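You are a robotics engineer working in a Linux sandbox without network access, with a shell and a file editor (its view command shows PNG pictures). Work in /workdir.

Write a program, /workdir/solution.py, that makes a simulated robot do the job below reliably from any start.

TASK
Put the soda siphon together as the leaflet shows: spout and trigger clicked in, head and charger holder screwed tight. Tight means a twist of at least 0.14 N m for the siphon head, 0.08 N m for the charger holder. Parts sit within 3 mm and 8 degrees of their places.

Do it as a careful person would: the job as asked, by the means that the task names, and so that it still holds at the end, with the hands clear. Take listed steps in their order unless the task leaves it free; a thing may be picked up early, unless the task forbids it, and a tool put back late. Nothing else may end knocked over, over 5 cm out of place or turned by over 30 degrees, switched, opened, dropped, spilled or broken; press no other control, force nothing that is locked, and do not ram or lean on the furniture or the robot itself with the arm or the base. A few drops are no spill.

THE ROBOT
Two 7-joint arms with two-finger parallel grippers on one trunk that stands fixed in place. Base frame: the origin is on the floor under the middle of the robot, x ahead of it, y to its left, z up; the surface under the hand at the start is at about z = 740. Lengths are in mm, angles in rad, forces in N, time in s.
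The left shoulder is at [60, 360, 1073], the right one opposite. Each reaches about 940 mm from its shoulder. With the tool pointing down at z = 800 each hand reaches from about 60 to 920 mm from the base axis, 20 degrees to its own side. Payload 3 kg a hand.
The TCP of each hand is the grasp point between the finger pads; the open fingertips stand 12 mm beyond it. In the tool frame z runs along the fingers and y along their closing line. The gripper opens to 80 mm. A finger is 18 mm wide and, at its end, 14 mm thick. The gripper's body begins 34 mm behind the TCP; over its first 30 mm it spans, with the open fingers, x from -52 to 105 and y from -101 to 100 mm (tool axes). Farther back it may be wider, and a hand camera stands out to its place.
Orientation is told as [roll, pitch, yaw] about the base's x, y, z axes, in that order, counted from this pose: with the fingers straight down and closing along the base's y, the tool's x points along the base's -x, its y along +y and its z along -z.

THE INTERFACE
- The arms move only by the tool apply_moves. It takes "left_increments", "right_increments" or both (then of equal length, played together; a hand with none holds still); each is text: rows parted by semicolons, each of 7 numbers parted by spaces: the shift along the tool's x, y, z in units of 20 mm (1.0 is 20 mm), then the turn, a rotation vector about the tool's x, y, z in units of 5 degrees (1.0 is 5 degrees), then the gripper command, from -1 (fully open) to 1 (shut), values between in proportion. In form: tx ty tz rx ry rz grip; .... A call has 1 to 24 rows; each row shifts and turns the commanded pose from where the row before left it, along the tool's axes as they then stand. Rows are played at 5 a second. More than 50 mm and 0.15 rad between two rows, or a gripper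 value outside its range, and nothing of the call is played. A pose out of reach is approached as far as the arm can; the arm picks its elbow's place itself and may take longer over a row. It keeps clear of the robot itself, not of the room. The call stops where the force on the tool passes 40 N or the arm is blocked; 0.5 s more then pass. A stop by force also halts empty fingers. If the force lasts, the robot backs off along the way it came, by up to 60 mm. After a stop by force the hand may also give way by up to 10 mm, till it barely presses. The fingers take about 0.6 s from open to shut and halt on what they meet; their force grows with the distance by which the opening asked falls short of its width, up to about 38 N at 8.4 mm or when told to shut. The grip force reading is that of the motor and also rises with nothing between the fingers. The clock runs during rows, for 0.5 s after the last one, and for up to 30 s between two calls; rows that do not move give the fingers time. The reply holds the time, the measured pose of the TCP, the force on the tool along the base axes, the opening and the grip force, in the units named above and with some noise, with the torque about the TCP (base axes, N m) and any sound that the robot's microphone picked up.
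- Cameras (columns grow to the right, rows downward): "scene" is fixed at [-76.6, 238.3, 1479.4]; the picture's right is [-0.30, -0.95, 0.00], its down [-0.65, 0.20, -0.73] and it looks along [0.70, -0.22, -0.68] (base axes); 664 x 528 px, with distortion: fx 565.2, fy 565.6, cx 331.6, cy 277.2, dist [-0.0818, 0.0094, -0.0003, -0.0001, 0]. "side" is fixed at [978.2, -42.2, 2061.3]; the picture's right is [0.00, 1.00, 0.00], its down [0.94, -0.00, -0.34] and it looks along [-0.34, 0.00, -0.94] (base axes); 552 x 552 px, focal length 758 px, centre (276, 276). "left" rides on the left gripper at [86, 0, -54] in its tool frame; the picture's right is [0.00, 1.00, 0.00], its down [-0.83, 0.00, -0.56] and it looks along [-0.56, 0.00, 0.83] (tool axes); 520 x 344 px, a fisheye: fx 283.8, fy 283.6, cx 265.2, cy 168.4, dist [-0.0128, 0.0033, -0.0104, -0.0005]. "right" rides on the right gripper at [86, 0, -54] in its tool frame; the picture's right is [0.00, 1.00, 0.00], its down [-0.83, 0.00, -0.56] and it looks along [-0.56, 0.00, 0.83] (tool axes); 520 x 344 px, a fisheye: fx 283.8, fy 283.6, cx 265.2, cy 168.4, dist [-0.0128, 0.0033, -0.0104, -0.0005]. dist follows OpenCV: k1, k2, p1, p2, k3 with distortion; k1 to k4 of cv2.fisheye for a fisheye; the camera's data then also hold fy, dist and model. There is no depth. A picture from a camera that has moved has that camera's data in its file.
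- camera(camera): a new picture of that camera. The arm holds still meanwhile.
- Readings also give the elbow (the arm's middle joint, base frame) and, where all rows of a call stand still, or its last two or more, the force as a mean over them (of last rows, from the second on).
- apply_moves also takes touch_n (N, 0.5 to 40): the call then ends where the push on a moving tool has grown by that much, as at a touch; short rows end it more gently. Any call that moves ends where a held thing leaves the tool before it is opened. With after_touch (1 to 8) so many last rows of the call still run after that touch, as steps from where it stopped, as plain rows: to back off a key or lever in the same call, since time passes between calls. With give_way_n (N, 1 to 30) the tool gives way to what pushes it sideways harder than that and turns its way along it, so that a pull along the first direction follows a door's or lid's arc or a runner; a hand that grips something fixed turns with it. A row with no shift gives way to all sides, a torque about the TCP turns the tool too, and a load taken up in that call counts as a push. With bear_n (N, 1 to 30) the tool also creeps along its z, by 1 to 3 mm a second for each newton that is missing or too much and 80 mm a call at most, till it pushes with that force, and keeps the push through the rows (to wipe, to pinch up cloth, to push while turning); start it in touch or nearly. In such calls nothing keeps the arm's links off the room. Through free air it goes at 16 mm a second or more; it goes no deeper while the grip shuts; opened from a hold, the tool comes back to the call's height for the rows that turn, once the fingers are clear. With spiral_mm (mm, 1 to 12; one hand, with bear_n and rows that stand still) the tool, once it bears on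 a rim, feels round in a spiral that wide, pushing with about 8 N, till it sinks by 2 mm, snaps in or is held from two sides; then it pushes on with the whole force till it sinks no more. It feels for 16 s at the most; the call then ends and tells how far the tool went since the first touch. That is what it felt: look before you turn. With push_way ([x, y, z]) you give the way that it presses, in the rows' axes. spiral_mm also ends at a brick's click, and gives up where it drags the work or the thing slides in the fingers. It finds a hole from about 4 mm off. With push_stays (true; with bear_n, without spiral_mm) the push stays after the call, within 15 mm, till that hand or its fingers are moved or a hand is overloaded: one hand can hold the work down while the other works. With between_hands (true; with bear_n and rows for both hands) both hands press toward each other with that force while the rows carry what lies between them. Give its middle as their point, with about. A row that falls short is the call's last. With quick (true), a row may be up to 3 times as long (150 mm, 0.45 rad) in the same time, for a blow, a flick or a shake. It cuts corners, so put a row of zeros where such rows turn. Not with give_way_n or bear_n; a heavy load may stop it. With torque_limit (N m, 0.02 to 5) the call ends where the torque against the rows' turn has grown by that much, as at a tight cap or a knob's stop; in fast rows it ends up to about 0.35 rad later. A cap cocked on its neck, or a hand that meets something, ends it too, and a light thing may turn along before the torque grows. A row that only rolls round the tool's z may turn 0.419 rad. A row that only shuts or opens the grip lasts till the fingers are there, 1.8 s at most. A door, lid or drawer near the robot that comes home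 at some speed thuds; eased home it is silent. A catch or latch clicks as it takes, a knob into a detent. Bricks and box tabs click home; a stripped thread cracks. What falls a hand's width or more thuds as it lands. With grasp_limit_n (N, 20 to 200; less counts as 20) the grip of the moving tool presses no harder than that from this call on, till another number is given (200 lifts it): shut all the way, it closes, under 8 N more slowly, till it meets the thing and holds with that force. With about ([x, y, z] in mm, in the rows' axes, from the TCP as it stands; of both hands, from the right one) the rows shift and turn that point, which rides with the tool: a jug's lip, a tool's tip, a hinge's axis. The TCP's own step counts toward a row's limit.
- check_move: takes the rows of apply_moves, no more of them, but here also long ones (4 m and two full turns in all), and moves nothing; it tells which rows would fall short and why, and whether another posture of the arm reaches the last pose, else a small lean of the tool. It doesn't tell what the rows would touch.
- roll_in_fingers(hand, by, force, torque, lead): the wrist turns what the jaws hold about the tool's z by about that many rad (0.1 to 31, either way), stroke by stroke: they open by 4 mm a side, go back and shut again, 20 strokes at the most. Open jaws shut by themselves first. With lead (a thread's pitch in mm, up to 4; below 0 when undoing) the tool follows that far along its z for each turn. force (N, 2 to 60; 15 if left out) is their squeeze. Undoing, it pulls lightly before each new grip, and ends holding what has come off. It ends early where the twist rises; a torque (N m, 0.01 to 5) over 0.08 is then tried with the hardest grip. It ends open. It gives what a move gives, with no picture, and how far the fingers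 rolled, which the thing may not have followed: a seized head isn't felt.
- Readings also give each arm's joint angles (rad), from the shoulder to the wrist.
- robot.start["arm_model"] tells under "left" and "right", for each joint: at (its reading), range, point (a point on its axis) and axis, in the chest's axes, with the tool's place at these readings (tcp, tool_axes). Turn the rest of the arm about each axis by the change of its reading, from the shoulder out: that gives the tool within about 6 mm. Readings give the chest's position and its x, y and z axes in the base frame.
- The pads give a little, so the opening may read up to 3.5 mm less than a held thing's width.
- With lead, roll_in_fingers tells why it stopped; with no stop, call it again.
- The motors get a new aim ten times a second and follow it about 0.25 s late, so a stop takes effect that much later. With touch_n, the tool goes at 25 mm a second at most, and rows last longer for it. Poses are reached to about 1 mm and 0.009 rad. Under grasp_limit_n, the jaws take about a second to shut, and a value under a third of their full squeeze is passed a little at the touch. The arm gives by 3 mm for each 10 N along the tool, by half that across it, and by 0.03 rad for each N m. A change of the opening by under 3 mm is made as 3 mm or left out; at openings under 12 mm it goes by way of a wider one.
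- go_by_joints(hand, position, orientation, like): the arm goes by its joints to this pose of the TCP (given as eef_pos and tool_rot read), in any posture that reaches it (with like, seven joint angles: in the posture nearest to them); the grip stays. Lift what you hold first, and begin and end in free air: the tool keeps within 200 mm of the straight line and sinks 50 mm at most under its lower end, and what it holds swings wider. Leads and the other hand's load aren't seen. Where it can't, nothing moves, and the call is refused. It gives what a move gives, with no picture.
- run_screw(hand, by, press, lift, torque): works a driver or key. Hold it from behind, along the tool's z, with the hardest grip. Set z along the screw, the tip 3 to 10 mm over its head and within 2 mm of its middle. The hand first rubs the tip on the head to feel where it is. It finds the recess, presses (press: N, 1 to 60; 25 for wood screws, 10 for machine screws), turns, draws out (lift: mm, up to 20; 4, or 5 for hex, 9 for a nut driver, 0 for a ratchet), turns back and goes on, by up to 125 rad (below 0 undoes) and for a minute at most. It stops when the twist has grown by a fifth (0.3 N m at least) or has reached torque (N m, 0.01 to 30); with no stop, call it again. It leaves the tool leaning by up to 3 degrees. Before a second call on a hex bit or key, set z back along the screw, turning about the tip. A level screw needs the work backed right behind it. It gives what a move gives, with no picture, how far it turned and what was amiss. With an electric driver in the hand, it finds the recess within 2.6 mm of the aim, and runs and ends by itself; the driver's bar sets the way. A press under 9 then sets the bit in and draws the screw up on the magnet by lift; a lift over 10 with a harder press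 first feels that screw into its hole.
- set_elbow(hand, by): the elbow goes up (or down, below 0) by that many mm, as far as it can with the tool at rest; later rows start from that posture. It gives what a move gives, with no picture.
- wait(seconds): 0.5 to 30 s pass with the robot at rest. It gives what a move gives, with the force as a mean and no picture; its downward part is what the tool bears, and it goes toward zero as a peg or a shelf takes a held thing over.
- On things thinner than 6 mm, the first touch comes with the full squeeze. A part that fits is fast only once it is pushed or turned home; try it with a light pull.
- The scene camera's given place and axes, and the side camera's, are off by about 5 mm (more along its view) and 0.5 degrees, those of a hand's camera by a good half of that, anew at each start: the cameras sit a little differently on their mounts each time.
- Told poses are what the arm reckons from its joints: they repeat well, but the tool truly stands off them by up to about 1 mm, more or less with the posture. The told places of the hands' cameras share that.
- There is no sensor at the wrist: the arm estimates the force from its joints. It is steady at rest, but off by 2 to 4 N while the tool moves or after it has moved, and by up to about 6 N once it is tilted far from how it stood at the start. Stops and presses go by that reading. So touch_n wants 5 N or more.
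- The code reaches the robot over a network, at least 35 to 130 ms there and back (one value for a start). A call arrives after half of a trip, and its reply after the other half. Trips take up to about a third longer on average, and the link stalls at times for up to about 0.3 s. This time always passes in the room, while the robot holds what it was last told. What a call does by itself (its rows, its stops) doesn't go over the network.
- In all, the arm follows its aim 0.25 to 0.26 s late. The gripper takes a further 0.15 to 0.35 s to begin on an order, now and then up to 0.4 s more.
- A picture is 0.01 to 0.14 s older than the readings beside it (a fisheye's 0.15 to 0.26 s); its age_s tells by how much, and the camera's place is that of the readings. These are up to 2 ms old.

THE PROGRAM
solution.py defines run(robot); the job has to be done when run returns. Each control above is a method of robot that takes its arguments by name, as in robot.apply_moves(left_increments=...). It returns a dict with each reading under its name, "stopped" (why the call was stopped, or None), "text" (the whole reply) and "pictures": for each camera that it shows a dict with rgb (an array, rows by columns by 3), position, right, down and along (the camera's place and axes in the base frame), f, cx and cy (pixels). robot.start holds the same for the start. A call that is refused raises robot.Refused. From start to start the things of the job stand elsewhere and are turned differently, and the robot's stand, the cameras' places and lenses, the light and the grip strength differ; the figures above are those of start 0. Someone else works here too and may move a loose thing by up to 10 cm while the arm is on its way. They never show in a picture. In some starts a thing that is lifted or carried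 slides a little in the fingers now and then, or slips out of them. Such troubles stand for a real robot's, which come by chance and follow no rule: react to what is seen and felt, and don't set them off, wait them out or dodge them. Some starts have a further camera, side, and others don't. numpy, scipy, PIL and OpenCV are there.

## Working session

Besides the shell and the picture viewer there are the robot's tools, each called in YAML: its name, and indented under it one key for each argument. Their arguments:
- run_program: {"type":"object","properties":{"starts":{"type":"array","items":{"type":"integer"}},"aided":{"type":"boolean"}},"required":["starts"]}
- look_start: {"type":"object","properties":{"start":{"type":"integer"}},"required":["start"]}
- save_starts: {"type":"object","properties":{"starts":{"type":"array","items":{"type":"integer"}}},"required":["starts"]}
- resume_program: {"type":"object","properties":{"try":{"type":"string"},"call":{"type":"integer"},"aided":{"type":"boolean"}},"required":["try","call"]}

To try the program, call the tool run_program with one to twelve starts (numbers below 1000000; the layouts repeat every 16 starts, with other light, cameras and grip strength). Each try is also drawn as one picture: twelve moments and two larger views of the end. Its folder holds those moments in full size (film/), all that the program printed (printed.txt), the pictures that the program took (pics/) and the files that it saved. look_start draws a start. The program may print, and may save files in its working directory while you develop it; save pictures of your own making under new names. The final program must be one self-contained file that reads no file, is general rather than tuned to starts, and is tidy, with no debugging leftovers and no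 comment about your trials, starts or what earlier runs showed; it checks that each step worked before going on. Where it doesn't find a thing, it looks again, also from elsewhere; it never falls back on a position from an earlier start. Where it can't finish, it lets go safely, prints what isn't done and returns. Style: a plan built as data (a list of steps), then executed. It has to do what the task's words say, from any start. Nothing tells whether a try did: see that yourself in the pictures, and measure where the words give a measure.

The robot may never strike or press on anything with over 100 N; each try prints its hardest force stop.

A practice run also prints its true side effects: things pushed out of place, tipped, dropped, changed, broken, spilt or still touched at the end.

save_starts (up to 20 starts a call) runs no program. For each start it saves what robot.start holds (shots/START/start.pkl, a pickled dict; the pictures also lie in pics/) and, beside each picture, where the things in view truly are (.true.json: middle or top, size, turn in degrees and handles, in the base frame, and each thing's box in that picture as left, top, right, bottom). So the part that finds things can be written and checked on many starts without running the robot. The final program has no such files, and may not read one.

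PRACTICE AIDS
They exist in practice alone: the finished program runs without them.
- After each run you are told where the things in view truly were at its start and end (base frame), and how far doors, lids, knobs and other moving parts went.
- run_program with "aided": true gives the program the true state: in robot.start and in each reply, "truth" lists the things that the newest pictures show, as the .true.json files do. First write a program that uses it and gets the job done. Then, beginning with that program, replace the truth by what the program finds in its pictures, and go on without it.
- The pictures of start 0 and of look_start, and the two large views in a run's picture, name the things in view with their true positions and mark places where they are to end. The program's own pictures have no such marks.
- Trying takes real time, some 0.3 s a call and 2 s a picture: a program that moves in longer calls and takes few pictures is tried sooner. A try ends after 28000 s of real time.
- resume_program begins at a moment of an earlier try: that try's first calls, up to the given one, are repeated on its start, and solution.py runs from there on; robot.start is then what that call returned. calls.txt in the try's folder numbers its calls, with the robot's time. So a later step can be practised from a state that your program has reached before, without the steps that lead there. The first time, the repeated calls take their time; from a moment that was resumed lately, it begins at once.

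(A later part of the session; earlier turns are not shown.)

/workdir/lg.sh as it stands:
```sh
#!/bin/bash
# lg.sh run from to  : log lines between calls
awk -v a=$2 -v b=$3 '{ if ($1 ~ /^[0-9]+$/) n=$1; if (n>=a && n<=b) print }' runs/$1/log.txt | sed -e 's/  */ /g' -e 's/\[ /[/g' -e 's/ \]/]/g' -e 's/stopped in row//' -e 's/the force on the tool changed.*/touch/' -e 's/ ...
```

```bash
cd /workdir && ./lg.sh 018_start20 790 868 170 | grep -v "look"
```

```text
790 t1243 ap2 l [396.1 -41.6 1097.9] [-0.6 -44.7 -69.3] F [0.9, -0.9, 0.7] Mz 0.0 op 29.5 q7 -1.19 
 T holder [396.0, -44.0, 1075.0] 111.0 1 [1037.0, 1113.0]
>> watch left
791 t1245 ap1 r [299.3 -519.9 1252.9] [-0.2 0. 0.] F [1.1, 1.7, -0.4] Mz -0.01 op 79.9 q7 -0.57 
792 t1248 go1 r [523.1 -117.8 1121.8] [0.2 -43.7 149.9] F [1.5, 1.0, 0.2] Mz 0.14 op 79.9 q7 -2.38 
793 t1250 ap5 r [472.2 -88.4 1086.7] [-0.3 -43.8 150.] F [1.6, 1.5, 0.0] Mz 0.21 op 79.9 q7 -2.38 
 = watch 190 cpu2
>> align left
 track holder 0.75 mid [397.7 -45.6 1074.8] [397.4 -46. 1037.3] z[0.01, 0.01, 1.0] yaw110.3 moved [0.5 -1.5 0.3] [0.3 0.7 0.1]
 track head 0.51 mid [394.8 -45.9 932.5] [395.5 -44. 904.5] z[0.0, -0.01, 1.0] yaw-24.7 moved [-1.5 0.5 0.2] [0. 0. 0.1]
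 = align floor 4.5 tool [394.4 -41.1 1009.2] z[0.24, -0.65, -0.72] yaw110.1 change [-2.1 1.2 -4.5] [-0.2 0.7 0.2] cpu1
798 t1255 ap3 l [395.3 -41.4 1082.9] [0.1 -44.4 -69.9] F [0.8, -2.9, 0.1] Mz -0.05 op 29.5 q7 -1.25 
 T holder [395.0, -43.0, 1060.0] 111.0 1 [1023.0, 1098.0]
>> align left
 T holder [395.0, -43.0, 1061.0] 111.0 1 [1023.0, 1098.0]
 track holder 0.74 mid [396.5 -44.7 1060.2] [396.3 -44.9 1022.7] z[0.0, 0.0, 1.0] yaw110.3 moved [-0. -0. -0.1] [0.1 -0. 0.1]
 track head 0.50 mid [395.2 -45.9 932.6] [395.8 -44. 904.6] z[0.0, -0.01, 1.0] yaw-22.6 moved [0.3 0. 0.] [0. -0. 2.1]
 = align floor 4.5 tool [394.6 -41.1 1009.3] z[0.24, -0.65, -0.72] yaw109.9 change [0.2 0. 0.2] [-0.1 -0. 0.1] cpu1
803 t1260 ap2 l [393.8 -41.2 1079.2] [0.4 -43.8 -70.1] F [1.0, -2.8, 1.4] Mz -0.01 op 29.5 q7 -1.24 
 T holder [394.0, -42.0, 1056.0] 111.0 1 [1018.0, 1094.0]
>> lower left
804 t1261 ap1 l [394.7 -42. 1078.8] [0.3 -43.8 -70.] F [0.8, -2.4, 1.5] Mz 0.0 op 29.5 q7 -1.24 
 T holder [395.0, -43.0, 1056.0] 111.0 1 [1018.0, 1094.0]
805 t1262 ap1 l [394.6 -41.9 1078.8] [0.4 -43.8 -70.1] F [0.9, -2.4, 1.5] Mz -0.03 op 29.5 q7 -1.24 
806 t1262 ap1 l [395.5 -40.9 1079.1] [0.3 -43.8 -70.] F [0.6, -2.8, 1.1] Mz 0.01 op 29.5 q7 -1.24 
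 T holder [396.0, -42.0, 1056.0] 111.0 1 [1018.0, 1094.0]
807 t1263 ap1 l [394. -40.9 1077.7] [0.3 -43.8 -70.] F [1.1, -3.2, 0.4] Mz -0.07 op 29.5 q7 -1.25 
 T holder [394.0, -42.0, 1055.0] 111.0 1 [1017.0, 1093.0]
808 t1265 ap5 touch=5 l [395. -41.1 1072.5] [0.3 -43.8 -70.] F [0.1, -3.4, 0.9] Mz 0.02 op 29.5 q7 -1.28 
 T holder [395.0, -43.0, 1049.0] 111.0 1 [1011.0, 1087.0]
809 t1268 ap13 touch=5 l [394.8 -41.5 1023.3] [0.7 -44.3 -70.3] F [-0.1, -2.9, 0.5] Mz 0.02 op 29.5 q7 -1.7 
 T holder [395.0, -43.0, 1000.0] 111.0 1 [963.0, 1038.0]
810 t1269 ap1 l [394.8 -41.4 1023.3] [0.7 -44.3 -70.3] F [-0.1, -2.9, 0.3] Mz 0.0 op 29.5 q7 -1.7 
811 t1270 ap1 l [393.9 -40.9 1024.3] [0.7 -44.3 -70.3] F [0.5, -3.0, -1.1] Mz -0.14 op 29.5 q7 -1.69 
 T charger [396.0, -43.0, 984.0] 10.0 1 [951.0, 1016.0]
 T holder [394.0, -42.0, 1001.0] 111.0 1 [964.0, 1039.0]
812 t1271 ap6 touch=5 l [394.4 -40.4 1021.6] [0.5 -44.2 -70.2] F [0.1, -3.4, 0.3] Mz -0.02 op 29.5 q7 -1.71 STOP  4 (left hand): touch
 T holder [395.0, -42.0, 999.0] 111.0 1 [961.0, 1036.0]
813 t1273 wa1 secon=0.8 l [394.5 -40.5 1021.6] [0.5 -44.2 -70.2] F [0.2, -3.6, 0.6] Mz -0.02 op 29.5 q7 -1.71 
813 t1273 wa1 secon=0.8 r [472.8 -88.1 1086.9] [-0.3 -43.8 150.1] F [1.7, 1.1, -0.6] Mz 0.22 op 79.9 q7 -2.38 
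 T charger [396.0, -43.0, 983.0] 10.0 0 [951.0, 1016.0]
814 t1274 ap3 bear_=5 l [394.5 -40.4 1021.5] [0.5 -44.4 -70.2] F [-0.2, -3.1, 4.7] Mz -0.03 op 29.5 q7 -1.72 
 T spout [419.0, 3.0, 950.0] 155.0 0 [935.0, 965.0]
815 t1275 ap4 touch=5 l [394.6 -40.3 1021.7] [0.2 -44. -70.] F [0.1, -2.8, -0.4] Mz 0.0 op 29.5 q7 -1.69 STOP  3 (left hand): touch
 T charger [396.0, -43.0, 984.0] 10.0 1 [951.0, 1016.0]
 T spout [418.0, 3.0, 950.0] 155.0 0 [935.0, 965.0]
 T holder [395.0, -42.0, 999.0] 111.0 1 [961.0, 1037.0]
816 t1277 wa1 secon=0.8 l [394.6 -40.4 1021.7] [0.3 -44.1 -70.] F [0.1, -3.0, -0.3] Mz -0.01 op 29.5 q7 -1.69 
816 t1277 wa1 secon=0.8 r [472.8 -88.1 1086.9] [-0.3 -43.8 150.1] F [1.7, 1.2, -0.7] Mz 0.22 op 79.9 q7 -2.38 
817 t1278 ap3 bear_=5 l [394.5 -40.4 1021.6] [0.4 -44.2 -70.1] F [-0.2, -2.7, 4.6] Mz -0.01 op 29.5 q7 -1.7 
 T spout [419.0, 3.0, 950.0] 155.0 0 [935.0, 965.0]
 T holder [395.0, -42.0, 999.0] 111.0 1 [961.0, 1036.0]
818 t1279 ap4 touch=5 l [394.5 -40.1 1021.6] [0.4 -44.4 -70.1] F [0.3, -2.7, 0.1] Mz -0.04 op 29.5 q7 -1.72 STOP  3 (left hand): touch
819 t1280 wa1 secon=0.8 l [394.5 -40.3 1021.7] [0.7 -43.7 -70.3] F [0.6, -2.7, -0.9] Mz 0.02 op 29.5 q7 -1.67 
819 t1280 wa1 secon=0.8 r [472.8 -88.1 1086.9] [-0.3 -43.8 150.1] F [1.2, 1.0, -0.6] Mz 0.16 op 79.9 q7 -2.38 
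 T charger [396.0, -42.0, 984.0] 10.0 2 [951.0, 1016.0]
 T holder [395.0, -42.0, 999.0] 111.0 1 [961.0, 1037.0]
820 t1282 ap3 bear_=5 l [394.5 -40.2 1021.6] [0.6 -43.9 -70.2] F [0.3, -2.6, 4.1] Mz 0.01 op 29.5 q7 -1.68 
 T charger [396.0, -43.0, 984.0] 10.0 2 [951.0, 1016.0]
 = lower False cpu0
821 t1285 ap11 l [394.7 -40.4 1080.9] [0.1 -44.1 -69.8] F [-0.5, -2.3, -1.6] Mz -0.07 op 29.5 q7 -1.25 
 T charger [396.0, -44.0, 983.0] 10.0 0 [951.0, 1016.0]
 T holder [395.0, -42.0, 1058.0] 111.0 1 [1020.0, 1096.0]
>> align left
 track holder 0.73 mid [396.4 -44. 1057.2] [396.3 -43.8 1019.7] z[0.0, -0.01, 1.0] yaw110.4 moved [0.1 0. -0.] [-0.2 -0.3 -0.]
 track head 0.50 mid [395.6 -45.9 932.7] [396.3 -44. 904.7] z[0.0, -0.01, 1.0] yaw-23.2 moved [0.4 -0. 0.1] [-0. 0. -0.7]
 = align floor 4.5 tool [395. -40.9 1009.5] z[0.24, -0.65, -0.72] yaw110.1 change [0.3 0.3 0.2] [0.1 -0.3 -0.1] cpu1
826 t1289 ap1 l [394.7 -40.7 1079.2] [0.1 -44.1 -69.9] F [-0.3, -2.1, -0.9] Mz -0.07 op 29.5 q7 -1.26 
 T holder [395.0, -42.0, 1057.0] 111.0 1 [1019.0, 1095.0]
>> lower left
827 t1290 ap1 l [395.8 -41.2 1079.4] [0.1 -44.1 -69.8] F [-0.7, -1.3, -0.6] Mz -0.09 op 29.5 q7 -1.26 
 T holder [396.0, -43.0, 1057.0] 111.0 1 [1019.0, 1095.0]
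828 t1291 ap1 l [394.1 -41.3 1078.3] [0.1 -44.1 -69.9] F [0.4, -1.2, 0.0] Mz -0.12 op 29.5 q7 -1.26 
 T holder [394.0, -43.0, 1056.0] 111.0 1 [1018.0, 1094.0]
829 t1292 ap1 l [395.5 -41.2 1078.9] [0.1 -44.1 -69.8] F [-0.1, -1.2, -0.4] Mz -0.09 op 29.5 q7 -1.26 
 T holder [396.0, -43.0, 1057.0] 111.0 1 [1019.0, 1094.0]
830 t1293 ap1 l [394.5 -40.8 1078.9] [0.1 -44.1 -69.8] F [0.2, -2.0, 0.0] Mz -0.06 op 29.5 q7 -1.26 
 T holder [395.0, -42.0, 1056.0] 111.0 1 [1019.0, 1094.0]
831 t1294 ap5 touch=5 l [395.2 -40.7 1072.1] [0.1 -44. -69.9] F [0.6, -1.6, 0.3] Mz 0.11 op 29.5 q7 -1.3 
 T holder [396.0, -42.0, 1049.0] 111.0 1 [1012.0, 1087.0]
832 t1297 ap13 touch=5 l [395.6 -40.9 1022.8] [0.1 -44.1 -69.8] F [-0.6, -2.1, 0.2] Mz 0.15 op 29.5 q7 -1.68 
 T holder [396.0, -43.0, 1000.0] 111.0 1 [962.0, 1038.0]
833 t1298 ap1 l [394.9 -41.9 1024.1] [0.4 -44.5 -70.1] F [0.7, -2.1, -0.2] Mz -0.02 op 29.5 q7 -1.71 
 T holder [395.0, -43.0, 1001.0] 111.0 1 [964.0, 1039.0]
834 t1299 ap1 l [394.8 -40.3 1023.9] [0.4 -44.6 -70.1] F [0.6, -2.3, -0.3] Mz 0.0 op 29.5 q7 -1.71 
 T holder [395.0, -42.0, 1001.0] 111.0 1 [964.0, 1039.0]
835 t1301 ap6 touch=5 l [395. -40.4 1021.2] [0.1 -44.1 -69.8] F [0.8, -2.1, -0.4] Mz 0.0 op 29.5 q7 -1.69 STOP  5 (left hand): touch
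 T charger [396.0, -43.0, 984.0] 10.0 0 [951.0, 1016.0]
 T holder [395.0, -42.0, 999.0] 111.0 1 [961.0, 1037.0]
836 t1302 wa1 secon=0.8 l [394.9 -40.5 1021.2] [0.1 -44.2 -69.8] F [0.7, -2.3, -0.7] Mz 0.03 op 29.5 q7 -1.7 
836 t1302 wa1 secon=0.8 r [472.8 -88.1 1086.9] [-0.3 -43.8 150.1] F [1.1, 0.5, -0.2] Mz 0.1 op 79.9 q7 -2.38 
 T charger [396.0, -43.0, 983.0] 10.0 0 [951.0, 1016.0]
837 t1303 ap3 bear_=5 l [394.9 -40.4 1021.1] [0.2 -44.4 -69.9] F [0.0, -1.6, 6.4] Mz 0.03 op 29.5 q7 -1.71 
 T charger [396.0, -44.0, 983.0] 10.0 0 [951.0, 1016.0]
 T holder [395.0, -42.0, 999.0] 111.0 1 [961.0, 1036.0]
838 t1304 ap1 l [394.8 -40.2 1021.1] [0.2 -44.5 -69.9] F [0.8, -2.1, 2.3] Mz 0.02 op 29.5 q7 -1.72 
 T charger [396.0, -43.0, 983.0] 10.0 0 [951.0, 1016.0]
839 t1306 ap4 touch=5 l [394.9 -40.1 1021.1] [0.1 -44.5 -69.8] F [0.3, -2.1, -0.2] Mz 0.0 op 29.5 q7 -1.72 STOP  4 (left hand): touch
 T charger [396.0, -43.0, 984.0] 10.0 0 [951.0, 1016.0]
840 t1307 wa1 secon=0.8 l [395. -40.2 1021.3] [-0.2 -44. -69.6] F [-0.2, -2.2, -1.2] Mz -0.08 op 29.5 q7 -1.68 
840 t1307 wa1 secon=0.8 r [472.8 -88.1 1086.9] [-0.3 -43.8 150.1] F [1.1, 0.5, -0.2] Mz 0.11 op 79.9 q7 -2.38 
 T charger [396.0, -43.0, 984.0] 10.0 1 [951.0, 1016.0]
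 T holder [395.0, -42.0, 999.0] 111.0 1 [961.0, 1037.0]
841 t1308 ap3 bear_=5 l [394.9 -40.1 1021.1] [0. -44.2 -69.8] F [-1.1, -1.5, 5.8] Mz -0.05 op 29.5 q7 -1.7 
 T holder [395.0, -42.0, 999.0] 111.0 1 [961.0, 1036.0]
842 t1309 ap1 l [394.9 -40.1 1021.2] [0. -44.3 -69.8] F [-1.1, -1.5, 2.7] Mz -0.05 op 29.5 q7 -1.7 
843 t1310 ap4 touch=5 l [394.8 -39.9 1021.1] [0.1 -44.5 -69.8] F [-0.3, -1.8, -0.5] Mz -0.05 op 29.5 q7 -1.72 STOP  3 (left hand): touch
844 t1312 wa1 secon=0.8 l [394.9 -40. 1021.3] [-0.2 -44.1 -69.6] F [0.2, -2.2, -0.6] Mz -0.06 op 29.5 q7 -1.68 
844 t1312 wa1 secon=0.8 r [472.8 -88.1 1086.9] [-0.3 -43.8 150.1] F [1.1, 0.5, -0.2] Mz 0.09 op 79.9 q7 -2.38 
 T holder [395.0, -42.0, 999.0] 111.0 1 [961.0, 1037.0]
845 t1313 ap3 bear_=5 l [394.8 -39.9 1021.1] [-0.1 -44.3 -69.7] F [-0.6, -1.3, 5.6] Mz -0.04 op 29.5 q7 -1.7 
 T holder [395.0, -42.0, 999.0] 111.0 1 [961.0, 1036.0]
846 t1314 ap1 l [394.7 -39.6 1021.2] [-0.1 -44.4 -69.7] F [0.0, -1.7, 2.5] Mz 0.03 op 29.5 q7 -1.71 
 T charger [396.0, -43.0, 984.0] 10.0 2 [951.0, 1016.0]
 T holder [395.0, -41.0, 999.0] 111.0 1 [961.0, 1036.0]
 = lower False cpu0
847 t1317 ap11 l [394.8 -41.3 1082.1] [0.2 -44. -69.6] F [0.6, -2.2, -1.6] Mz -0.17 op 29.5 q7 -1.23 
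 T charger [396.0, -44.0, 983.0] 10.0 0 [951.0, 1016.0]
 T holder [395.0, -43.0, 1060.0] 111.0 1 [1022.0, 1097.0]
>> align left
 track holder 0.76 mid [396.8 -44.6 1059.3] [396.6 -44.3 1021.8] z[0.0, -0.01, 1.0] yaw110.7 moved [0. 0.1 0.1] [0. 0. 0.]
 track head 0.49 mid [395.7 -46.3 933.] [396.4 -44.3 905.] z[0.0, -0.01, 1.0] yaw-23.5 moved [0.1 -0.3 0.3] [-0. 0. -0.3]
 = align floor 4.5 tool [395.1 -41.4 1009.7] z[0.25, -0.65, -0.72] yaw110.4 change [0.1 -0.5 0.2] [-0.2 0. -0.2] cpu1
852 t1321 ap2 l [395. -41.3 1079.2] [0.1 -44. -69.5] F [0.9, -2.5, 1.4] Mz 0.03 op 29.5 q7 -1.25 
 T holder [395.0, -43.0, 1057.0] 111.0 1 [1019.0, 1094.0]
>> lower left
853 t1323 ap6 touch=5 l [395.5 -41. 1072.] [0.2 -44. -69.6] F [0.4, -2.6, 0.6] Mz 0.07 op 29.5 q7 -1.3 
 T holder [396.0, -43.0, 1049.0] 111.0 1 [1011.0, 1087.0]
854 t1326 ap12 touch=5 l [394.5 -41.5 1023.2] [0.5 -44.5 -69.8] F [0.2, -1.8, 1.3] Mz 0.06 op 29.5 q7 -1.71 
 T holder [395.0, -43.0, 1000.0] 111.0 1 [963.0, 1038.0]
855 t1327 ap1 l [394.1 -41.6 1024.2] [0.5 -44.5 -69.8] F [0.2, -2.0, 0.3] Mz 0.09 op 29.5 q7 -1.7 
 T holder [395.0, -43.0, 1001.0] 111.0 1 [964.0, 1039.0]
856 t1328 ap1 l [395.2 -40.7 1024.1] [0.5 -44.4 -69.8] F [0.3, -2.6, 0.5] Mz 0.07 op 29.5 q7 -1.7 
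 T holder [395.0, -42.0, 1001.0] 111.0 1 [964.0, 1039.0]
857 t1329 ap1 l [394.4 -41.5 1024.2] [0.5 -44.5 -69.8] F [1.0, -2.1, 0.1] Mz 0.0 op 29.5 q7 -1.7 
 T holder [395.0, -43.0, 1001.0] 111.0 1 [964.0, 1039.0]
858 t1330 ap1 l [394.5 -41.5 1024.2] [0.5 -44.4 -69.8] F [1.1, -2.1, 0.2] Mz 0.0 op 29.5 q7 -1.7 
 T holder [395.0, -43.0, 1001.0] 111.0 1 [963.0, 1039.0]
859 t1331 ap6 touch=5 l [395.6 -40.6 1021.3] [-0.1 -44.8 -69.4] F [0.2, -2.5, 0.4] Mz 0.02 op 29.3 q7 -1.74 STOP  5 (left hand): touch
 T holder [396.0, -43.0, 998.0] 111.0 1 [961.0, 1036.0]
860 t1333 wa1 secon=0.8 l [395.6 -40.6 1021.4] [-0.1 -44.7 -69.3] F [0.3, -2.6, 0.6] Mz 0.02 op 29.3 q7 -1.73 
860 t1333 wa1 secon=0.8 r [472.8 -88.1 1086.9] [-0.3 -43.8 150.1] F [1.4, 0.8, -0.4] Mz 0.16 op 79.9 q7 -2.38 
 T holder [396.0, -43.0, 999.0] 111.0 1 [961.0, 1036.0]
861 t1334 ap3 bear_=5 l [395.2 -41.4 1020.4] [0.1 -44.7 -69.5] F [1.5, -3.0, 4.1] Mz -0.02 op 29.3 q7 -1.74 
 T sleeve [395.0, -43.0, 883.0] 151.0 0 [851.0, 914.0]
 T seal [395.0, -44.0, 919.0] 91.0 0 [914.0, 923.0]
 T charger [396.0, -43.0, 984.0] 10.0 0 [951.0, 1016.0]
 T head [395.0, -45.0, 933.0] 155.0 0 [905.0, 961.0]
 T spout [418.0, 4.0, 950.0] 155.0 0 [935.0, 965.0]
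 T trigger [373.0, -93.0, 955.0] 157.0 0 [935.0, 974.0]
 T holder [395.0, -43.0, 998.0] 111.0 0 [960.0, 1035.0]
862 t1335 ap3 touch=5 l [395. -41.4 1014.3] [-0.2 -44.2 -69.3] F [0.1, -2.3, -1.2] Mz 0.02 op 29.5 q7 -1.75 
 T bottle [394.0, -43.0, 830.0] -60.0 0 [740.0, 921.0]
 T sleeve [394.0, -43.0, 883.0] 151.0 0 [851.0, 914.0]
 T seal [394.0, -43.0, 919.0] 91.0 0 [914.0, 923.0]
 T tube [395.0, -43.0, 846.0] 34.0 0 [755.0, 937.0]
 T charger [395.0, -43.0, 984.0] 10.0 0 [951.0, 1016.0]
 T head [394.0, -45.0, 933.0] 155.0 0 [905.0, 961.0]
 T spout [417.0, 4.0, 950.0] 154.0 0 [935.0, 965.0]
 T trigger [373.0, -92.0, 955.0] 157.0 0 [935.0, 974.0]
 T holder [395.0, -43.0, 991.0] 111.0 0 [954.0, 1029.0]
863 t1336 ap1 touch=5 l [395.1 -41.5 1015.5] [0.3 -43.9 -69.6] F [-0.9, -1.7, 0.3] Mz 0.05 op 29.3 q7 -1.72 
 T bottle [394.0, -42.0, 830.0] -60.0 0 [740.0, 920.0]
 T sleeve [394.0, -42.0, 883.0] 151.0 0 [851.0, 914.0]
 T tube [394.0, -42.0, 846.0] 34.0 0 [755.0, 937.0]
 T charger [395.0, -43.0, 984.0] 10.0 1 [951.0, 1016.0]
 T head [394.0, -44.0, 933.0] 155.0 0 [905.0, 961.0]
 T trigger [372.0, -92.0, 954.0] 156.0 0 [935.0, 974.0]
 T holder [395.0, -43.0, 993.0] 111.0 1 [955.0, 1030.0]
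 = lower True cpu0
>> let_go left
864 t1337 ap1 l [395. -41.4 1015.3] [0.3 -43.9 -69.6] F [0.1, -2.3, 0.8] Mz 0.07 op 44.2 q7 -1.73 
 T sleeve [394.0, -42.0, 882.0] 151.0 0 [851.0, 914.0]
 T seal [393.0, -42.0, 918.0] 91.0 0 [914.0, 923.0]
 T charger [394.0, -42.0, 983.0] 10.0 0 [951.0, 1016.0]
 T head [393.0, -44.0, 933.0] 155.0 0 [905.0, 961.0]
 T spout [417.0, 5.0, 950.0] 154.0 0 [935.0, 965.0]
 T trigger [371.0, -91.0, 954.0] 156.0 0 [935.0, 974.0]
 T holder [394.0, -42.0, 991.0] 113.0 0 [953.0, 1028.0]
865 t1339 ap4 l [381.5 -5.3 1054.] [0.3 -43.8 -69.7] F [0.2, -2.4, -0.8] Mz 0.01 op 44.2 q7 -1.42 
```

```bash
cd /workdir && for s in 20 24; do awk '{ if ($1 ~ /^[0-9]+$/) n=$1; if ($1=="====") print; if ($1=="T" && $2=="bottle" && $6!=y) {printf "%s:%s%s%s ", n,$3,$4,$6; y=$6} }' runs/018_start$s/log.txt; echo; done | cut -c1-600; ./lg.sh 018_start20 574 592 170 | grep -v "T \(sleeve\|seal\|tube\)"
```

```text
==== find the parts (after call 0)
1:[413.0,-42.0,-35.0 ==== put the sleeve into the bottle's neck (after call 65)
==== put the seal into the neck (after call 101)
==== put the dip tube through the seal (after call 209)
==== set the head on the neck (after call 247)
293:[412.0,-42.0,-34.0 ==== screw the head tight (after call 502)
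516:[396.0,-38.0,-35.0 527:[395.0,-39.0,-38.0 538:[395.0,-40.0,-39.0 558:[393.0,-42.0,-44.0 560:[393.0,-41.0,-45.0 561:[392.0,-41.0,-47.0 569:[392.0,-41.0,-48.0 570:[393.0,-42.0,-49.0 582:[394.0,-42.0,-54.0 583:[396.0,-45.0,-60.0 ==== click the spout in (after call 592)
634:[397.0,-44.0,-58.0 675:[397.0,-44.0,-59.0 ==== click the trigger in (after call 680)
726:[396.0,-44.0,-60.0 ==== stand the charger in the head (after call 737)
==== set the holder over the charger (after call 775)
==== screw the holder tight (after call 869)
883:[394.0,-42.0,-61.0 886:[393.0,-42.0,-60.0 917:[394.0,-42.0,-61.0 929:[395.0,-40.0,-63.0 930:[396.0,-39.0,-65.0 ==== take the hands clear (after call 939)

==== find the parts (after call 0)
1:[297.0,-63.0,-91.0 ==== put the sleeve into the bottle's neck (after call 66)
==== put the seal into the neck (after call 138)
==== put the dip tube through the seal (after call 181)
==== set the head on the neck (after call 246)
==== screw the head tight (after call 419)
433:[290.0,-86.0,-95.0 436:[288.0,-85.0,-94.0 445:[289.0,-85.0,-95.0 469:[289.0,-87.0,-98.0 492:[291.0,-89.0,-107.0 503:[293.0,-90.0,-110.0 504:[293.0,-91.0,-111.0 ==== click the spout in (after call 513)
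695:[293.0,-92.0,-112.0 696:[293.0,-92.0,-113.0 ==== click the trigger in (after call 706)
==== stand the charger in the head (after call 759)
==== set the holder over the charger (after call 956)
==== screw the holder tight (after call 1013)
1064:[294.0,-94.0,-112.0 1065:[297.0,-97.0,-121.0 1066:[296.0,-97.0,-128.0 1067:[297.0,-97.0,-129.0 1068:[297.0,-97.0,-130.0 ==== take the hands clear (after call 1076)

575 look l view 96
 track head 0.64 mid [392.5 -42.7 934.6] [392.1 -40.6 906.6] z[0.0, -0.01, 1.0] yaw10.3 moved [0.4 0.4 0.1] [-0. 0. -23.]
576 t888 ap8 l [392.2 -41.2 983.1] [-0.3 0.1 -79.7] F [1.4, -1.2, 0.1] Mz 0.04 op 65.6 q7 -0.43 
577 t890 ap3 touch=10 l [392.8 -41.3 954.8] [-0.3 0.1 -79.9] F [1.0, -0.6, 1.4] Mz 0.08 op 65.6 q7 -0.34 
578 t891 ap1 l [392.6 -40.3 954.8] [-0.3 0.1 -79.9] F [1.5, -1.1, 0.6] Mz -0.03 op 65.6 q7 -0.34 
579 t892 ap1 l [391.8 -41.1 955.] [-0.3 0.1 -79.9] F [1.4, -0.6, 0.2] Mz 0.02 op 65.6 q7 -0.34 
580 t894 ap7 touch=7 l [392.2 -41.1 936.9] [0.1 0.4 -79.9] F [1.4, -1.0, 2.4] Mz 0.05 op 65.6 q7 -0.28 
581 t896 ap1 grasp=200 l [392.7 -40.7 936.7] [0. 0.4 -79.8] F [2.1, -0.9, 2.5] Mz 0.07 op 49.5 q7 -0.28 
> stroke left head
582 t899 ap23 bear_=26 torqu=0.25 l [394.8 -42.1 936.9] [0. 0.2 -109.7] F [1.4, 0.6, 1.7] Mz 0.0 op 49.5 q7 -0.74 STOP  9 (left hand): torque
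 T bottle [394.0, -42.0, 830.0] -54.0 0 [740.0, 920.0]
 T head [393.0, -44.0, 933.0] 161.0 0 [905.0, 961.0]
583 t900 ap10 bear_=26 torqu=0.25 l [397. -45.2 936.7] [0. 0.1 -115.8] F [-0.9, 0.1, 2.7] Mz -0.05 op 49.5 q7 -0.83 STOP  5 (left hand): torque
 T bottle [396.0, -45.0, 830.0] -60.0 0 [740.0, 920.0]
 T head [395.0, -47.0, 933.0] 155.0 0 [905.0, 961.0]
 = stroke True turned 1047 cpu0
584 t902 ap1 l [396.7 -45.1 936.6] [0.1 0.1 -115.8] F [0.2, -0.8, 1.1] Mz -0.04 op 65.6 q7 -0.83 
585 t903 ap3 l [396.5 -44.9 980.8] [0.1 0.1 -115.8] F [0.1, -1.4, -0.4] Mz -0.12 op 65.6 q7 -0.94 
> watch left
586 t904 ap1 r [299.2 -520.2 1252.3] [0. 0.3 0.] F [1.6, 1.9, -0.3] Mz 0.04 op 80.1 q7 -0.57 
587 t908 go1 r [622. -173.6 1088.1] [0. -30.9 150.2] F [0.6, 1.1, -0.7] Mz 0.17 op 80.1 q7 -2.45 
588 t909 ap5 r [570.3 -143.7 1063.3] [0.1 -30.6 149.4] F [1.4, 1.0, -0.4] Mz 0.11 op 80.1 q7 -2.42 
 = watch 340 cpu1
590 look l view 97
592 look r view 98
 track head 0.43 mid [395.7 -48. 933.6] [396.6 -46.2 905.6] z[0.0, -0.01, 1.0] yaw-33.5 moved [4.6 -5.6 -0.8] [-0. 0. -12.2]
 track head 0.44 mid [395.6 -48. 933.5] [396.6 -46.2 905.5] z[0.01, -0.01, 1.0] yaw-33.7 moved [-0.1 -0. -0.1] [-0. 0.1 -0.2]
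 judged head 0.44 0.44
 = misfit head [1.13, 0.19, 0.39]
==== click the spout in (after call 592)
> insert spout
>> plan_pick spout
 = plan_pick left tilt 3 merit -2.3 w7.6 ready True handover True cpu3
>> pick spout
```

```bash
cd /workdir && ./lg.sh 018_start24 1058 1076 170 | grep -v "T \(sleeve\|seal\|tube\|spout\|trigger\|charger\)"; ./lg.sh 018_start20 924 939 170 | grep -v "T \(sleeve\|seal\|tube\|spout\|trigger\|charger\)"; cat runs/018_start24/printed.txt | tail -20
```

```text
1058 t1848 ap13 l [293.3 -91.8 1054.8] [0.4 0. 42.3] F [0.7, -0.9, -0.3] Mz -0.02 op 45.6 q7 1.75 
1059 t1850 ap3 touch=10 l [293.3 -91.9 1027.1] [-0.1 0.2 42.] F [-0.1, -1.5, -0.7] Mz -0.24 op 45.6 q7 1.76 
1060 t1852 ap6 touch=7 l [293.1 -91.8 1009.5] [0.4 0. 42.] F [1.1, -0.8, -0.4] Mz -0.07 op 45.6 q7 1.79 
1061 t1854 ap1 grasp=200 l [293.1 -91.8 1009.5] [0.5 0. 42.] F [1.2, -0.7, -0.6] Mz -0.11 op 29.2 q7 1.79 
> stroke left holder
1062 t1857 ap9 bear_=15 torqu=0.25 l [293.1 -92.1 1008.6] [0. 0.1 -123.4] F [0.2, -1.1, -0.7] Mz -0.13 op 29.2 q7 -1.09 STOP  9 (left hand): torque
 T bottle [293.0, -93.0, 830.0] -113.0 0 [740.0, 920.0]
 T holder [293.0, -93.0, 987.0] 47.0 0 [949.0, 1024.0]
1063 t1860 ap10 bear_=26 torqu=0.25 l [293.4 -93.6 1006.1] [0.3 0.2 -143.4] F [-2.0, 4.2, 26.3] Mz -0.03 op 28.9 q7 -1.43 
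 T bottle [294.0, -93.0, 830.0] -113.0 0 [740.0, 920.0]
 T head [293.0, -92.0, 933.0] 16.0 0 [905.0, 961.0]
 T holder [294.0, -94.0, 987.0] 22.0 0 [949.0, 1024.0]
1064 t1864 ap23 bear_=26 torqu=0.25 l [294.2 -93.5 1006.] [0.2 0.3 173.7] F [0.6, -0.3, 0.0] Mz -0.02 op 28.9 q7 -2.18 STOP  13 (left hand): torque
 T bottle [294.0, -94.0, 830.0] -112.0 0 [740.0, 920.0]
 T head [294.0, -92.0, 933.0] 17.0 0 [905.0, 961.0]
 T holder [295.0, -94.0, 987.0] -21.0 0 [949.0, 1024.0]
1065 t1868 ap10 bear_=26 torqu=0.25 l [296.7 -95.7 1005.2] [0.2 0.9 154.7] F [2.8, 0.3, 27.4] Mz 0.01 op 28.9 q7 -2.5 
 T bottle [297.0, -97.0, 830.0] -121.0 0 [740.0, 920.0]
 T head [297.0, -95.0, 933.0] 4.0 0 [905.0, 961.0]
 T holder [297.0, -97.0, 986.0] -40.0 0 [949.0, 1024.0]
1066 t1869 ap9 bear_=26 torqu=0.25 l [295.2 -95.8 1004.9] [0.1 1.1 145.4] F [0.7, -0.6, -0.3] Mz -0.19 op 28.9 q7 -2.66 STOP  3 (left hand): torque
 T bottle [296.0, -97.0, 830.0] -128.0 0 [740.0, 920.0]
 T head [296.0, -95.0, 933.0] -4.0 0 [905.0, 961.0]
 T holder [296.0, -97.0, 987.0] -48.0 0 [949.0, 1024.0]
1067 t1870 ap10 bear_=26 torqu=0.25 l [296. -96.1 1004.8] [0. 1.2 144.] F [1.1, 1.2, 2.7] Mz 0.08 op 28.9 q7 -2.69 STOP  3 (left hand): torque
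 T bottle [297.0, -97.0, 830.0] -129.0 0 [740.0, 920.0]
 T head [297.0, -95.0, 933.0] -5.0 0 [905.0, 961.0]
 T holder [297.0, -97.0, 987.0] -49.0 0 [949.0, 1024.0]
 = stroke True turned 1096 cpu0
1068 t1872 ap1 l [296.1 -96. 1004.8] [0. 1.3 143.7] F [0.7, 0.3, 0.5] Mz 0.0 op 45.6 q7 -2.69 
 T bottle [297.0, -97.0, 830.0] -130.0 0 [740.0, 920.0]
 T head [297.0, -95.0, 933.0] -6.0 0 [905.0, 961.0]
 T holder [297.0, -97.0, 986.0] -50.0 0 [949.0, 1024.0]
1069 t1873 ap4 l [294.9 -95.4 1049.9] [0. 1.3 143.7] F [1.2, 0.4, -1.4] Mz -0.16 op 45.6 q7 -2.73 
> watch left
1070 t1876 ap1 r [300.5 -520.1 1253.2] [-0.1 -0.2 0.] F [-1.4, -0.8, -1.1] Mz -0.01 op 79.6 q7 -0.57 
1071 t1879 go1 r [348.2 -296.1 1107.] [0. -30.7 104.9] F [0.0, -1.7, -0.8] Mz -0.01 op 79.6 q7 -2.01 
1072 t1881 ap5 r [331.5 -238. 1079.9] [-0.1 -30.7 105.2] F [1.3, -0.8, -1.2] Mz 0.04 op 79.6 q7 -1.93 
 = watch 280 cpu2
1074 look l view 182
1076 look r view 183
 track head 0.45 mid [295.8 -94.6 932.7] [296. -96.8 904.7] z[0.0, 0.01, 1.0] yaw-174.1 moved [3.4 -5. 0.2] [-0. -0. -10.1]
 track holder 0.68 mid [296.3 -96.5 986.9] [296.7 -96.6 949.4] z[-0.01, 0.0, 1.0] yaw-54.5 moved [0.5 0.1 1.] [0.5 -0.6 0.]
 judged holder 0.68 0.68
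 = misfit holder [0.7, 0.68, 0.75]
==== take the hands clear (after call 1076)
> withdraw
924 t1434 ap12 r [394.1 -42.5 1053.] [-0.8 -0.1 -142.7] F [1.2, 1.0, -0.4] Mz -0.08 op 45.5 q7 -3.0 
925 t1436 ap3 touch=10 r [395.9 -44.6 1027.1] [-0.8 -0.1 -143.2] F [1.8, 0.7, 0.2] Mz 0.08 op 45.5 q7 -3.0 
926 t1436 ap1 r [394.9 -43.8 1027.8] [-1.3 -0.2 -143.2] F [1.6, 0.4, -0.3] Mz 0.13 op 45.5 q7 -3.01 
927 t1438 ap7 touch=7 r [395.5 -43.1 1009.6] [-0.8 -0.2 -143.2] F [0.9, 0.5, -0.4] Mz 0.02 op 45.5 q7 -3.0 
928 t1440 ap1 grasp=200 r [395.4 -43. 1009.6] [-0.8 -0.1 -143.2] F [0.5, 0.8, -0.5] Mz 0.01 op 29.5 q7 -3.0 
 T bottle [394.0, -42.0, 830.0] -61.0 0 [740.0, 921.0]
 T head [394.0, -45.0, 933.0] 154.0 0 [905.0, 962.0]
 T holder [395.0, -43.0, 987.0] 132.0 0 [949.0, 1025.0]
> stroke right holder
929 t1444 ap23 bear_=26 torqu=0.25 r [395.3 -40.1 1008.9] [-0.8 0. -176.9] F [1.8, 0.4, 0.7] Mz 0.1 op 29.5 q7 -2.42 STOP  10 (right hand): torque
 T bottle [395.0, -40.0, 830.0] -63.0 0 [740.0, 920.0]
 T head [394.0, -42.0, 933.0] 152.0 0 [905.0, 961.0]
 T holder [395.0, -40.0, 987.0] 99.0 0 [949.0, 1024.0]
930 t1446 ap10 bear_=26 torqu=0.25 r [396.3 -38.6 1008.7] [-0.8 0.3 176.7] F [0.8, 0.0, 1.6] Mz 0.12 op 29.3 q7 -2.3 STOP  4 (right hand): torque
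 T bottle [396.0, -39.0, 830.0] -65.0 0 [740.0, 920.0]
 T head [395.0, -41.0, 933.0] 149.0 0 [905.0, 961.0]
 T holder [396.0, -39.0, 986.0] 94.0 0 [949.0, 1024.0]
 = stroke True turned 1084 cpu0
931 t1447 ap1 r [396.2 -38.7 1008.7] [-0.8 0.4 176.7] F [1.3, 0.4, 0.3] Mz 0.12 op 45.3 q7 -2.3 
 T head [395.0, -40.0, 933.0] 149.0 0 [905.0, 961.0]
932 t1448 ap3 r [396.1 -38.9 1053.3] [-0.8 0.4 176.7] F [1.2, 1.1, -0.6] Mz 0.03 op 45.3 q7 -2.3 
> watch right
933 t1451 ap1 l [301.1 520.7 1253.7] [-0.1 0. 0.1] F [-0.4, -1.2, -0.1] Mz -0.1 op 80.1 q7 -0.57 
934 t1454 go1 l [525.7 88.1 1130.8] [-0.2 -43.9 -134.9] F [1.9, -0.9, 1.1] Mz -0.12 op 80.1 q7 -2.18 
935 t1456 ap7 l [483.5 46. 1032.9] [0.4 -43.8 -135.] F [2.8, -0.5, 0.1] Mz -0.21 op 80.1 q7 -2.25 
 = watch 231 cpu2
937 look r view 144
939 look l view 145
 track head 0.42 mid [392.9 -42.4 932.8] [393.7 -40.4 904.3] z[0.0, -0.01, 1.02] yaw-27.8 moved [-0.4 1.6 0.3] [-0. 0. -2.4]
 track holder 0.49 mid [394.5 -39.5 985.3] [392.8 -39. 946.4] z[0.04, -0.01, 1.04] yaw104.6 moved [-0.9 1.9 -3.5] [1.6 -0.3 -0.]
 judged holder 0.49 0.49
 = misfit holder [-2.69, 2.04, 2.23]
==== take the hands clear (after call 939)
> withdraw
Trying to put the sleeve into the bottle's neck: the sleeve slipped out of the right hand
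Trying to put the dip tube through the seal: the tube is not where it was
Trying to set the head on the neck: the head does not go in
Trying to click the spout in: the spout slipped out of the right hand
Trying to stand the charger in the head: the charger slipped out of the left hand
Trying to stand the charger in the head: go_by_joints was refused: it found no way there; nothing moved
Trying to stand the charger in the head: go_by_joints was refused: it found no way there; nothing moved
Trying to stand the charger in the head: go_by_joints was refused: it found no way there; nothing moved
Trying to stand the charger in the head: the charger slipped out of the left hand
Trying to stand the charger in the head: no hand can get at the charger
The siphon is put together.
calls 1081 clock 1894 cpu 505 views 184
```

```bash
cd /workdir && ./lg.sh 018_start24 759 956 200 | grep -v "T \(sleeve\|seal\|tube\|spout\|trigger\|head\|bottle\|holder\|block\)" | grep -v "look\| go1 .*op \(79\|80\)" | cut -c1-175 | head -130
```

```text
 track head 0.64 mid [291.8 -89.8 933.4] [292.3 -91.9 905.4] z[0.0, 0.01, 1.0] yaw-163.3 moved [-0. 0.2 -0.1] [-0. 0. 0.]
 track trigger 0.62 mid [276.4 -39.6 954.7] [281.8 -57.5 947.1] z[0.01, -0.04, 1.0] yaw16.7 moved [-0.5 0.5 -0.1] [2.7 -0.4 0.1]
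 judged trigger 0.62 0.62
 = misfit trigger [-0.06, 0.7, 2.74]
==== stand the charger in the head (after call 759)
> insert charger
>> plan_pick charger
 = plan_pick left tilt 15 merit -1.6 w17.8 ready True handover False cpu1
>> pick charger
760 t1237 ap3 r [284.2 -63.3 1087.6] [0.9 -0.5 106.4] F [-1.7, -0.6, -0.3] Mz -0.17 op 28.1 q7 -0.96 
761 t1241 go1 r [300. -519.7 1252.6] [0.1 0.2 0.3] F [-1.9, 0.6, -1.9] Mz -0.12 op 28.1 q7 -0.58 
762 t1242 ap3 l [508.5 3.5 1043.2] [-0.3 -44. -164.5] F [1.7, -0.2, -1.2] Mz -0.1 op 30.8 q7 -2.44 
763 t1244 ap3 l [507.3 3.1 1114.1] [-0.3 -43.9 -164.5] F [1.4, 0.6, -3.3] Mz 0.0 op 30.8 q7 -2.37 
764 t1245 go1 l [818. 72.8 1089.4] [0.1 14.7 164.8] F [1.3, -0.6, -2.1] Mz 0.13 op 30.8 q7 -3.03 
765 t1248 ap10 l [824.5 69.8 855.3] [-0.2 15.2 164.8] F [0.1, -0.5, -1.2] Mz -0.04 op 30.8 q7 -3.0 
>>> confirm charger left
 judged charger 0.50 0.50
 = confirm [840.2 65.3 740.8] z[0.0, 0.0, 1.0] yaw0.0 cpu0
768 t1252 ap5 touch=10 l [834.8 67.2 809.2] [-0.2 15.2 165.3] F [0.5, -2.2, -1.5] Mz 0.09 op 30.8 q7 -2.99 
769 t1254 ap6 touch=7 l [838.7 65.9 792.] [-0.2 15.1 164.8] F [-0.2, -1.7, 0.3] Mz 0.03 op 30.8 q7 -3.0 
770 t1255 ap1 grasp=200 l [838.7 65.8 792.2] [-0.2 15.1 164.8] F [0.0, -1.7, 0.2] Mz 0.0 op 16.8 q7 -3.0 
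 T charger [840.0, 65.0, 773.0] -179.0 0 [740.0, 805.0]
771 t1256 ap5 l [839.4 65.5 837.3] [0.4 14.9 165.] F [1.6, -0.6, -1.2] Mz 0.19 op 16.8 q7 -3.0 
 T charger [841.0, 65.0, 817.0] -179.0 0 [785.0, 850.0]
772 t1260 ap12 l [805.9 77.1 1126.] [0.5 14.9 165.] F [0.5, -1.8, -0.9] Mz -0.04 op 16.8 q7 -3.02 
 T charger [807.0, 76.0, 1106.0] -179.0 0 [1074.0, 1139.0]
773 t1262 go1 l [750.8 22.9 1133.3] [0.5 15.1 -169.8] F [0.8, -0.4, -0.1] Mz -0.18 op 0.0 q7 -2.44 STOP stopped (left hand): the held thing left the tool; the commanded pose i
 | heard: thud
 | stopped (left hand): the held thing left the tool; the commanded pose is now the measured one
 T charger [794.0, 38.0, 765.0] -119.0 73 [744.0, 785.0]
774 t1263 wa1 secon=0.8 l [750.9 23.4 1134.4] [0.6 15.2 -169.9] F [0.8, -2.0, -1.2] Mz 0.06 op 0.0 q7 -2.44 
774 t1263 wa1 secon=0.8 r [300.1 -519.9 1252.8] [0.1 0.2 0.3] F [-2.2, 0.8, -0.9] Mz -0.03 op 28.1 q7 -0.57 
 T charger [790.0, 37.0, 749.0] -76.0 90 [738.0, 760.0]
!! insert the charger slipped out of the left hand
> withdraw
> insert charger
775 t1265 ap1 l [750.9 23.4 1134.4] [0.6 15.2 -169.9] F [0.8, -2.1, -1.2] Mz 0.05 op 80.0 q7 -2.44 
>> spot charger 220
 judged charger 0.27 0.22
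 judged charger 0.20 0.20
 = spot [757.6 28.8 749.3] z[0.97, 0.22, 0.0] yaw0.0 cpu10
>> plan_pick charger
 = plan_pick left tilt 45 merit -4.4 w17.8 ready True handover True cpu27
>> pick charger
792 t1319 ap12 l [754.7 28.2 801.3] [0. 44.9 -167.] F [0.4, -3.4, -2.4] Mz 0.28 op 30.8 q7 -1.24 
>>> confirm charger left
 judged charger 0.58 0.58
 = confirm [757.6 29.1 749.4] z[0.98, 0.22, 0.0] yaw0.0 cpu0
795 t1322 ap5 touch=10 l [786.3 35.9 767.4] [-0.1 45.3 -167.] F [-0.9, -1.2, -2.0] Mz 0.03 op 30.8 q7 -1.29 
796 t1324 ap6 touch=7 l [799.5 38.4 755.2] [-0.1 45.3 -167.5] F [-1.9, -0.3, -0.7] Mz 0.24 op 30.8 q7 -1.33 
797 t1325 ap1 grasp=200 l [799.5 38.3 755.3] [-0.1 45.3 -167.5] F [-1.4, -0.3, -0.8] Mz 0.21 op 16.8 q7 -1.33 
 T charger [789.0, 35.0, 749.0] -77.0 90 [738.0, 760.0]
798 t1327 ap5 l [799. 38.7 800.2] [0.1 44.9 -167.4] F [-2.8, -1.2, -1.4] Mz 0.36 op 16.8 q7 -1.39 
 T charger [789.0, 36.0, 794.0] -76.0 90 [782.0, 805.0]
>> hand_over left
799 t1330 ap12 l [798.6 37.9 1088.9] [0. 44.9 -167.4] F [0.7, -0.5, -2.8] Mz 0.07 op 16.8 q7 -1.89 
 T charger [788.0, 35.0, 1083.0] -75.0 90 [1071.0, 1094.0]
800 REFUSED go_by_joints was refused: it found no way there; nothing moved
!! hand_over go_by_joints was refused: it found no way there; nothing moved
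> withdraw
> set_down left
801 t1335 go1 l [388.5 -5.9 1090.2] [0.2 45. 0.] F [1.2, 0.2, -1.0] Mz 0.04 op 16.8 q7 0.6 
 T charger [400.0, -6.0, 1084.0] 91.0 90 [1072.0, 1095.0]
802 t1338 ap13 l [389.1 -7.7 785.7] [0. 45. -0.1] F [1.5, 1.0, -1.4] Mz 0.05 op 16.8 q7 0.37 
 T charger [400.0, -8.0, 779.0] 91.0 90 [768.0, 790.0]
803 t1342 ap11 touch=6 l [389.7 -6.4 755.5] [0.2 45. 0.5] F [1.6, 0.0, 1.3] Mz 0.18 op 16.8 q7 0.36 STOP  11 (left hand): touch
 T charger [401.0, -7.0, 749.0] 92.0 90 [738.0, 760.0]
804 t1343 wa1 secon=0.8 l [389.6 -6.5 755.5] [0.2 45. 0.5] F [1.6, -0.2, 1.0] Mz 0.19 op 16.8 q7 0.36 
804 t1343 wa1 secon=0.8 r [300.1 -519.9 1252.8] [0.1 0.2 0.3] F [-2.8, -0.3, -1.3] Mz -0.14 op 28.1 q7 -0.57 
>> let_go left
805 t1344 ap1 l [389.6 -6.5 755.5] [0.2 45. 0.5] F [1.5, 0.0, 0.5] Mz 0.17 op 31.6 q7 0.36 
 T charger [401.0, -7.0, 749.0] 91.0 90 [738.0, 760.0]
806 t1345 ap4 l [428.4 -5.8 794.5] [0.2 45. 0.5] F [1.0, 0.7, -1.6] Mz 0.04 op 31.6 q7 0.38 
> insert charger
807 t1348 ap12 l [427.5 -5.8 1088.8] [0.1 44.9 0.5] F [0.7, -0.4, -1.3] Mz -0.08 op 31.6 q7 0.6 
808 t1351 go1 l [298.3 521. 1253.1] [-0.1 -0.2 -0.1] F [-0.3, -0.9, -1.7] Mz 0.02 op 31.6 q7 -0.58 
809 t1353 ap1 r [300.1 -519.9 1252.7] [0.1 0.2 0.3] F [-2.0, 1.5, -1.5] Mz -0.06 op 80.0 q7 -0.57 
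>> spot charger 220
 judged charger 0.00 0.00
 = spot [432.6 -6.1 749.2] z[-1.0, -0.04, 0.0] yaw0.0 cpu9
>> plan_pick charger
 = plan_pick left tilt 45 merit -2.8 w17.8 ready True handover True cpu32
>> pick charger
829 t1410 go1 l [435.2 -5.1 1088.9] [0.2 45.1 2.1] F [1.0, -1.5, -0.4] Mz -0.08 op 31.6 q7 0.61 
830 t1413 ap12 l [437.6 -6.5 800.4] [0.1 45.2 2.1] F [0.2, 0.1, -0.6] Mz 0.08 op 31.6 q7 0.42 
>>> confirm charger left
 judged charger 0.51 0.51
 = confirm [432.7 -5.8 749.3] z[-1.0, -0.04, 0.0] yaw0.0 cpu0
833 t1417 ap5 touch=10 l [403.2 -6.8 767.5] [-0.2 44.7 2.3] F [0.9, -1.4, -0.4] Mz -0.04 op 31.6 q7 0.39 
834 t1419 ap6 touch=7 l [390.9 -7.8 755.6] [-0.1 44.7 2.3] F [0.3, 0.6, 0.9] Mz 0.2 op 32.0 q7 0.39 
835 t1420 ap1 grasp=200 l [391. -8.1 755.6] [0. 45.1 2.3] F [0.4, 0.5, 2.8] Mz 0.06 op 16.8 q7 0.39 
 T charger [401.0, -8.0, 749.0] 93.0 90 [738.0, 760.0]
836 t1422 ap5 l [389.5 -7.3 799.7] [-0.1 45.2 2.3] F [0.2, -0.9, -0.8] Mz -0.04 op 16.8 q7 0.41 
 T charger [400.0, -7.0, 793.0] 93.0 90 [782.0, 804.0]
>> hand_over left
837 t1425 ap12 l [388.1 -7. 1090.] [-0.1 45.1 2.3] F [1.0, -0.5, -1.2] Mz 0.03 op 16.8 q7 0.64 
 T charger [398.0, -7.0, 1084.0] 93.0 90 [1072.0, 1095.0]
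838 REFUSED go_by_joints was refused: it found no way there; nothing moved
!! hand_over go_by_joints was refused: it found no way there; nothing moved
> withdraw
> insert charger
>> set_down left
839 t1426 go1 l [388.7 -5.6 1090.8] [-0.2 45.1 -0.1] F [1.2, -0.6, -0.8] Mz -0.01 op 16.8 q7 0.6 
 T charger [399.0, -6.0, 1084.0] 91.0 90 [1073.0, 1096.0]
840 t1429 ap13 l [389.1 -6.8 785.5] [0.2 45. 0.1] F [0.9, -0.6, -1.4] Mz 0.1 op 16.8 q7 0.38 
 T charger [399.0, -7.0, 779.0] 91.0 90 [768.0, 790.0]
841 t1432 ap11 touch=6 l [389.4 -6.6 755.5] [0.2 45. 0.1] F [-0.9, 0.8, 0.1] Mz 0.03 op 16.8 q7 0.36 STOP  11 (left hand): touch
 T charger [399.0, -7.0, 749.0] 91.0 90 [738.0, 760.0]
842 t1434 wa1 secon=0.8 l [389.4 -6.6 755.5] [0.2 45. 0.1] F [-1.0, 0.4, -0.2] Mz 0.02 op 16.8 q7 0.36 
842 t1434 wa1 secon=0.8 r [300.1 -520.1 1253.] [0.1 -0.1 0.] F [-2.7, 0.1, -1.4] Mz -0.02 op 80.0 q7 -0.57 
>>> let_go left
843 t1435 ap1 l [389.4 -6.7 755.5] [0.2 45. 0.1] F [-0.7, 0.5, 0.0] Mz 0.04 op 31.6 q7 0.37 
844 t1436 ap4 l [428.2 -6. 794.5] [0.3 45. 0.2] F [0.0, 1.2, -0.4] Mz 0.27 op 31.6 q7 0.39 
845 t1440 ap12 l [427.4 -5.2 1090.] [0.2 44.8 0.1] F [0.6, -0.5, -0.5] Mz -0.02 op 31.6 q7 0.59 
846 t1442 go1 l [299.1 520.2 1253.6] [-0.2 -0.1 0.] F [0.3, -1.3, -1.6] Mz -0.09 op 31.6 q7 -0.57 
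847 t1443 ap1 r [300.1 -520.2 1253.] [0.1 -0.1 0.] F [-1.5, 0.3, -2.3] Mz 0.0 op 80.0 q7 -0.57 
>> spot charger 220
 judged charger 0.00 0.00
 = spot [431.4 -6.2 749.3] z[-1.0, -0.03, 0.0] yaw0.0 cpu8
>> plan_pick charger
 = plan_pick left tilt 45 merit -2.7 w17.8 ready True handover True cpu32
>> pick charger
867 t1500 go1 l [434.1 -6.5 1089.7] [0.2 45. 1.7] F [0.2, -1.3, -0.8] Mz -0.13 op 31.6 q7 0.61 
868 t1503 ap12 l [435.2 -5.9 800.] [0. 45.1 1.6] F [0.0, -0.1, 1.0] Mz 0.18 op 31.6 q7 0.41 
>>> confirm charger left
 judged charger 0.54 0.54
 = confirm [431.5 -5.9 749.3] z[-1.0, -0.03, 0.0] yaw0.0 cpu0
871 t1507 ap5 touch=10 l [401.7 -6.5 767.7] [0. 45. 1.7] F [0.9, -0.4, -2.0] Mz -0.03 op 31.6 q7 0.39 
872 t1509 ap6 touch=7 l [389.9 -6.6 755.4] [0. 44.9 1.7] F [2.4, -0.6, 0.4] Mz 0.04 op 31.6 q7 0.38 
873 t1510 ap1 grasp=200 l [388.9 -7. 755.4] [0. 44.9 1.7] F [1.2, -0.8, -0.5] Mz 0.04 op 16.8 q7 0.38 
```

```bash
cd /workdir && ls runs/018_start24 | head -30; sed -n '795,803p' runs/018_start24/calls.txt | cut -c1-400
```

```text
calls.txt
data.pkl
film
film.png
log.txt
pics
printed.txt
solution.py
state1013.pkl
state1076.pkl
state138.pkl
state181.pkl
state246.pkl
state419.pkl
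state513.pkl
state66.pkl
state706.pkl
state759.pkl
state956.pkl
795 1322.4 s apply_moves
796 1324.2 s apply_moves
797 1325.4 s apply_moves
798 1326.9 s apply_moves
799 1330.3 s apply_moves
800 1335.2 s go_by_joints
801 1338.3 s apply_moves
802 1341.5 s apply_moves
803 1342.8 s wait
```

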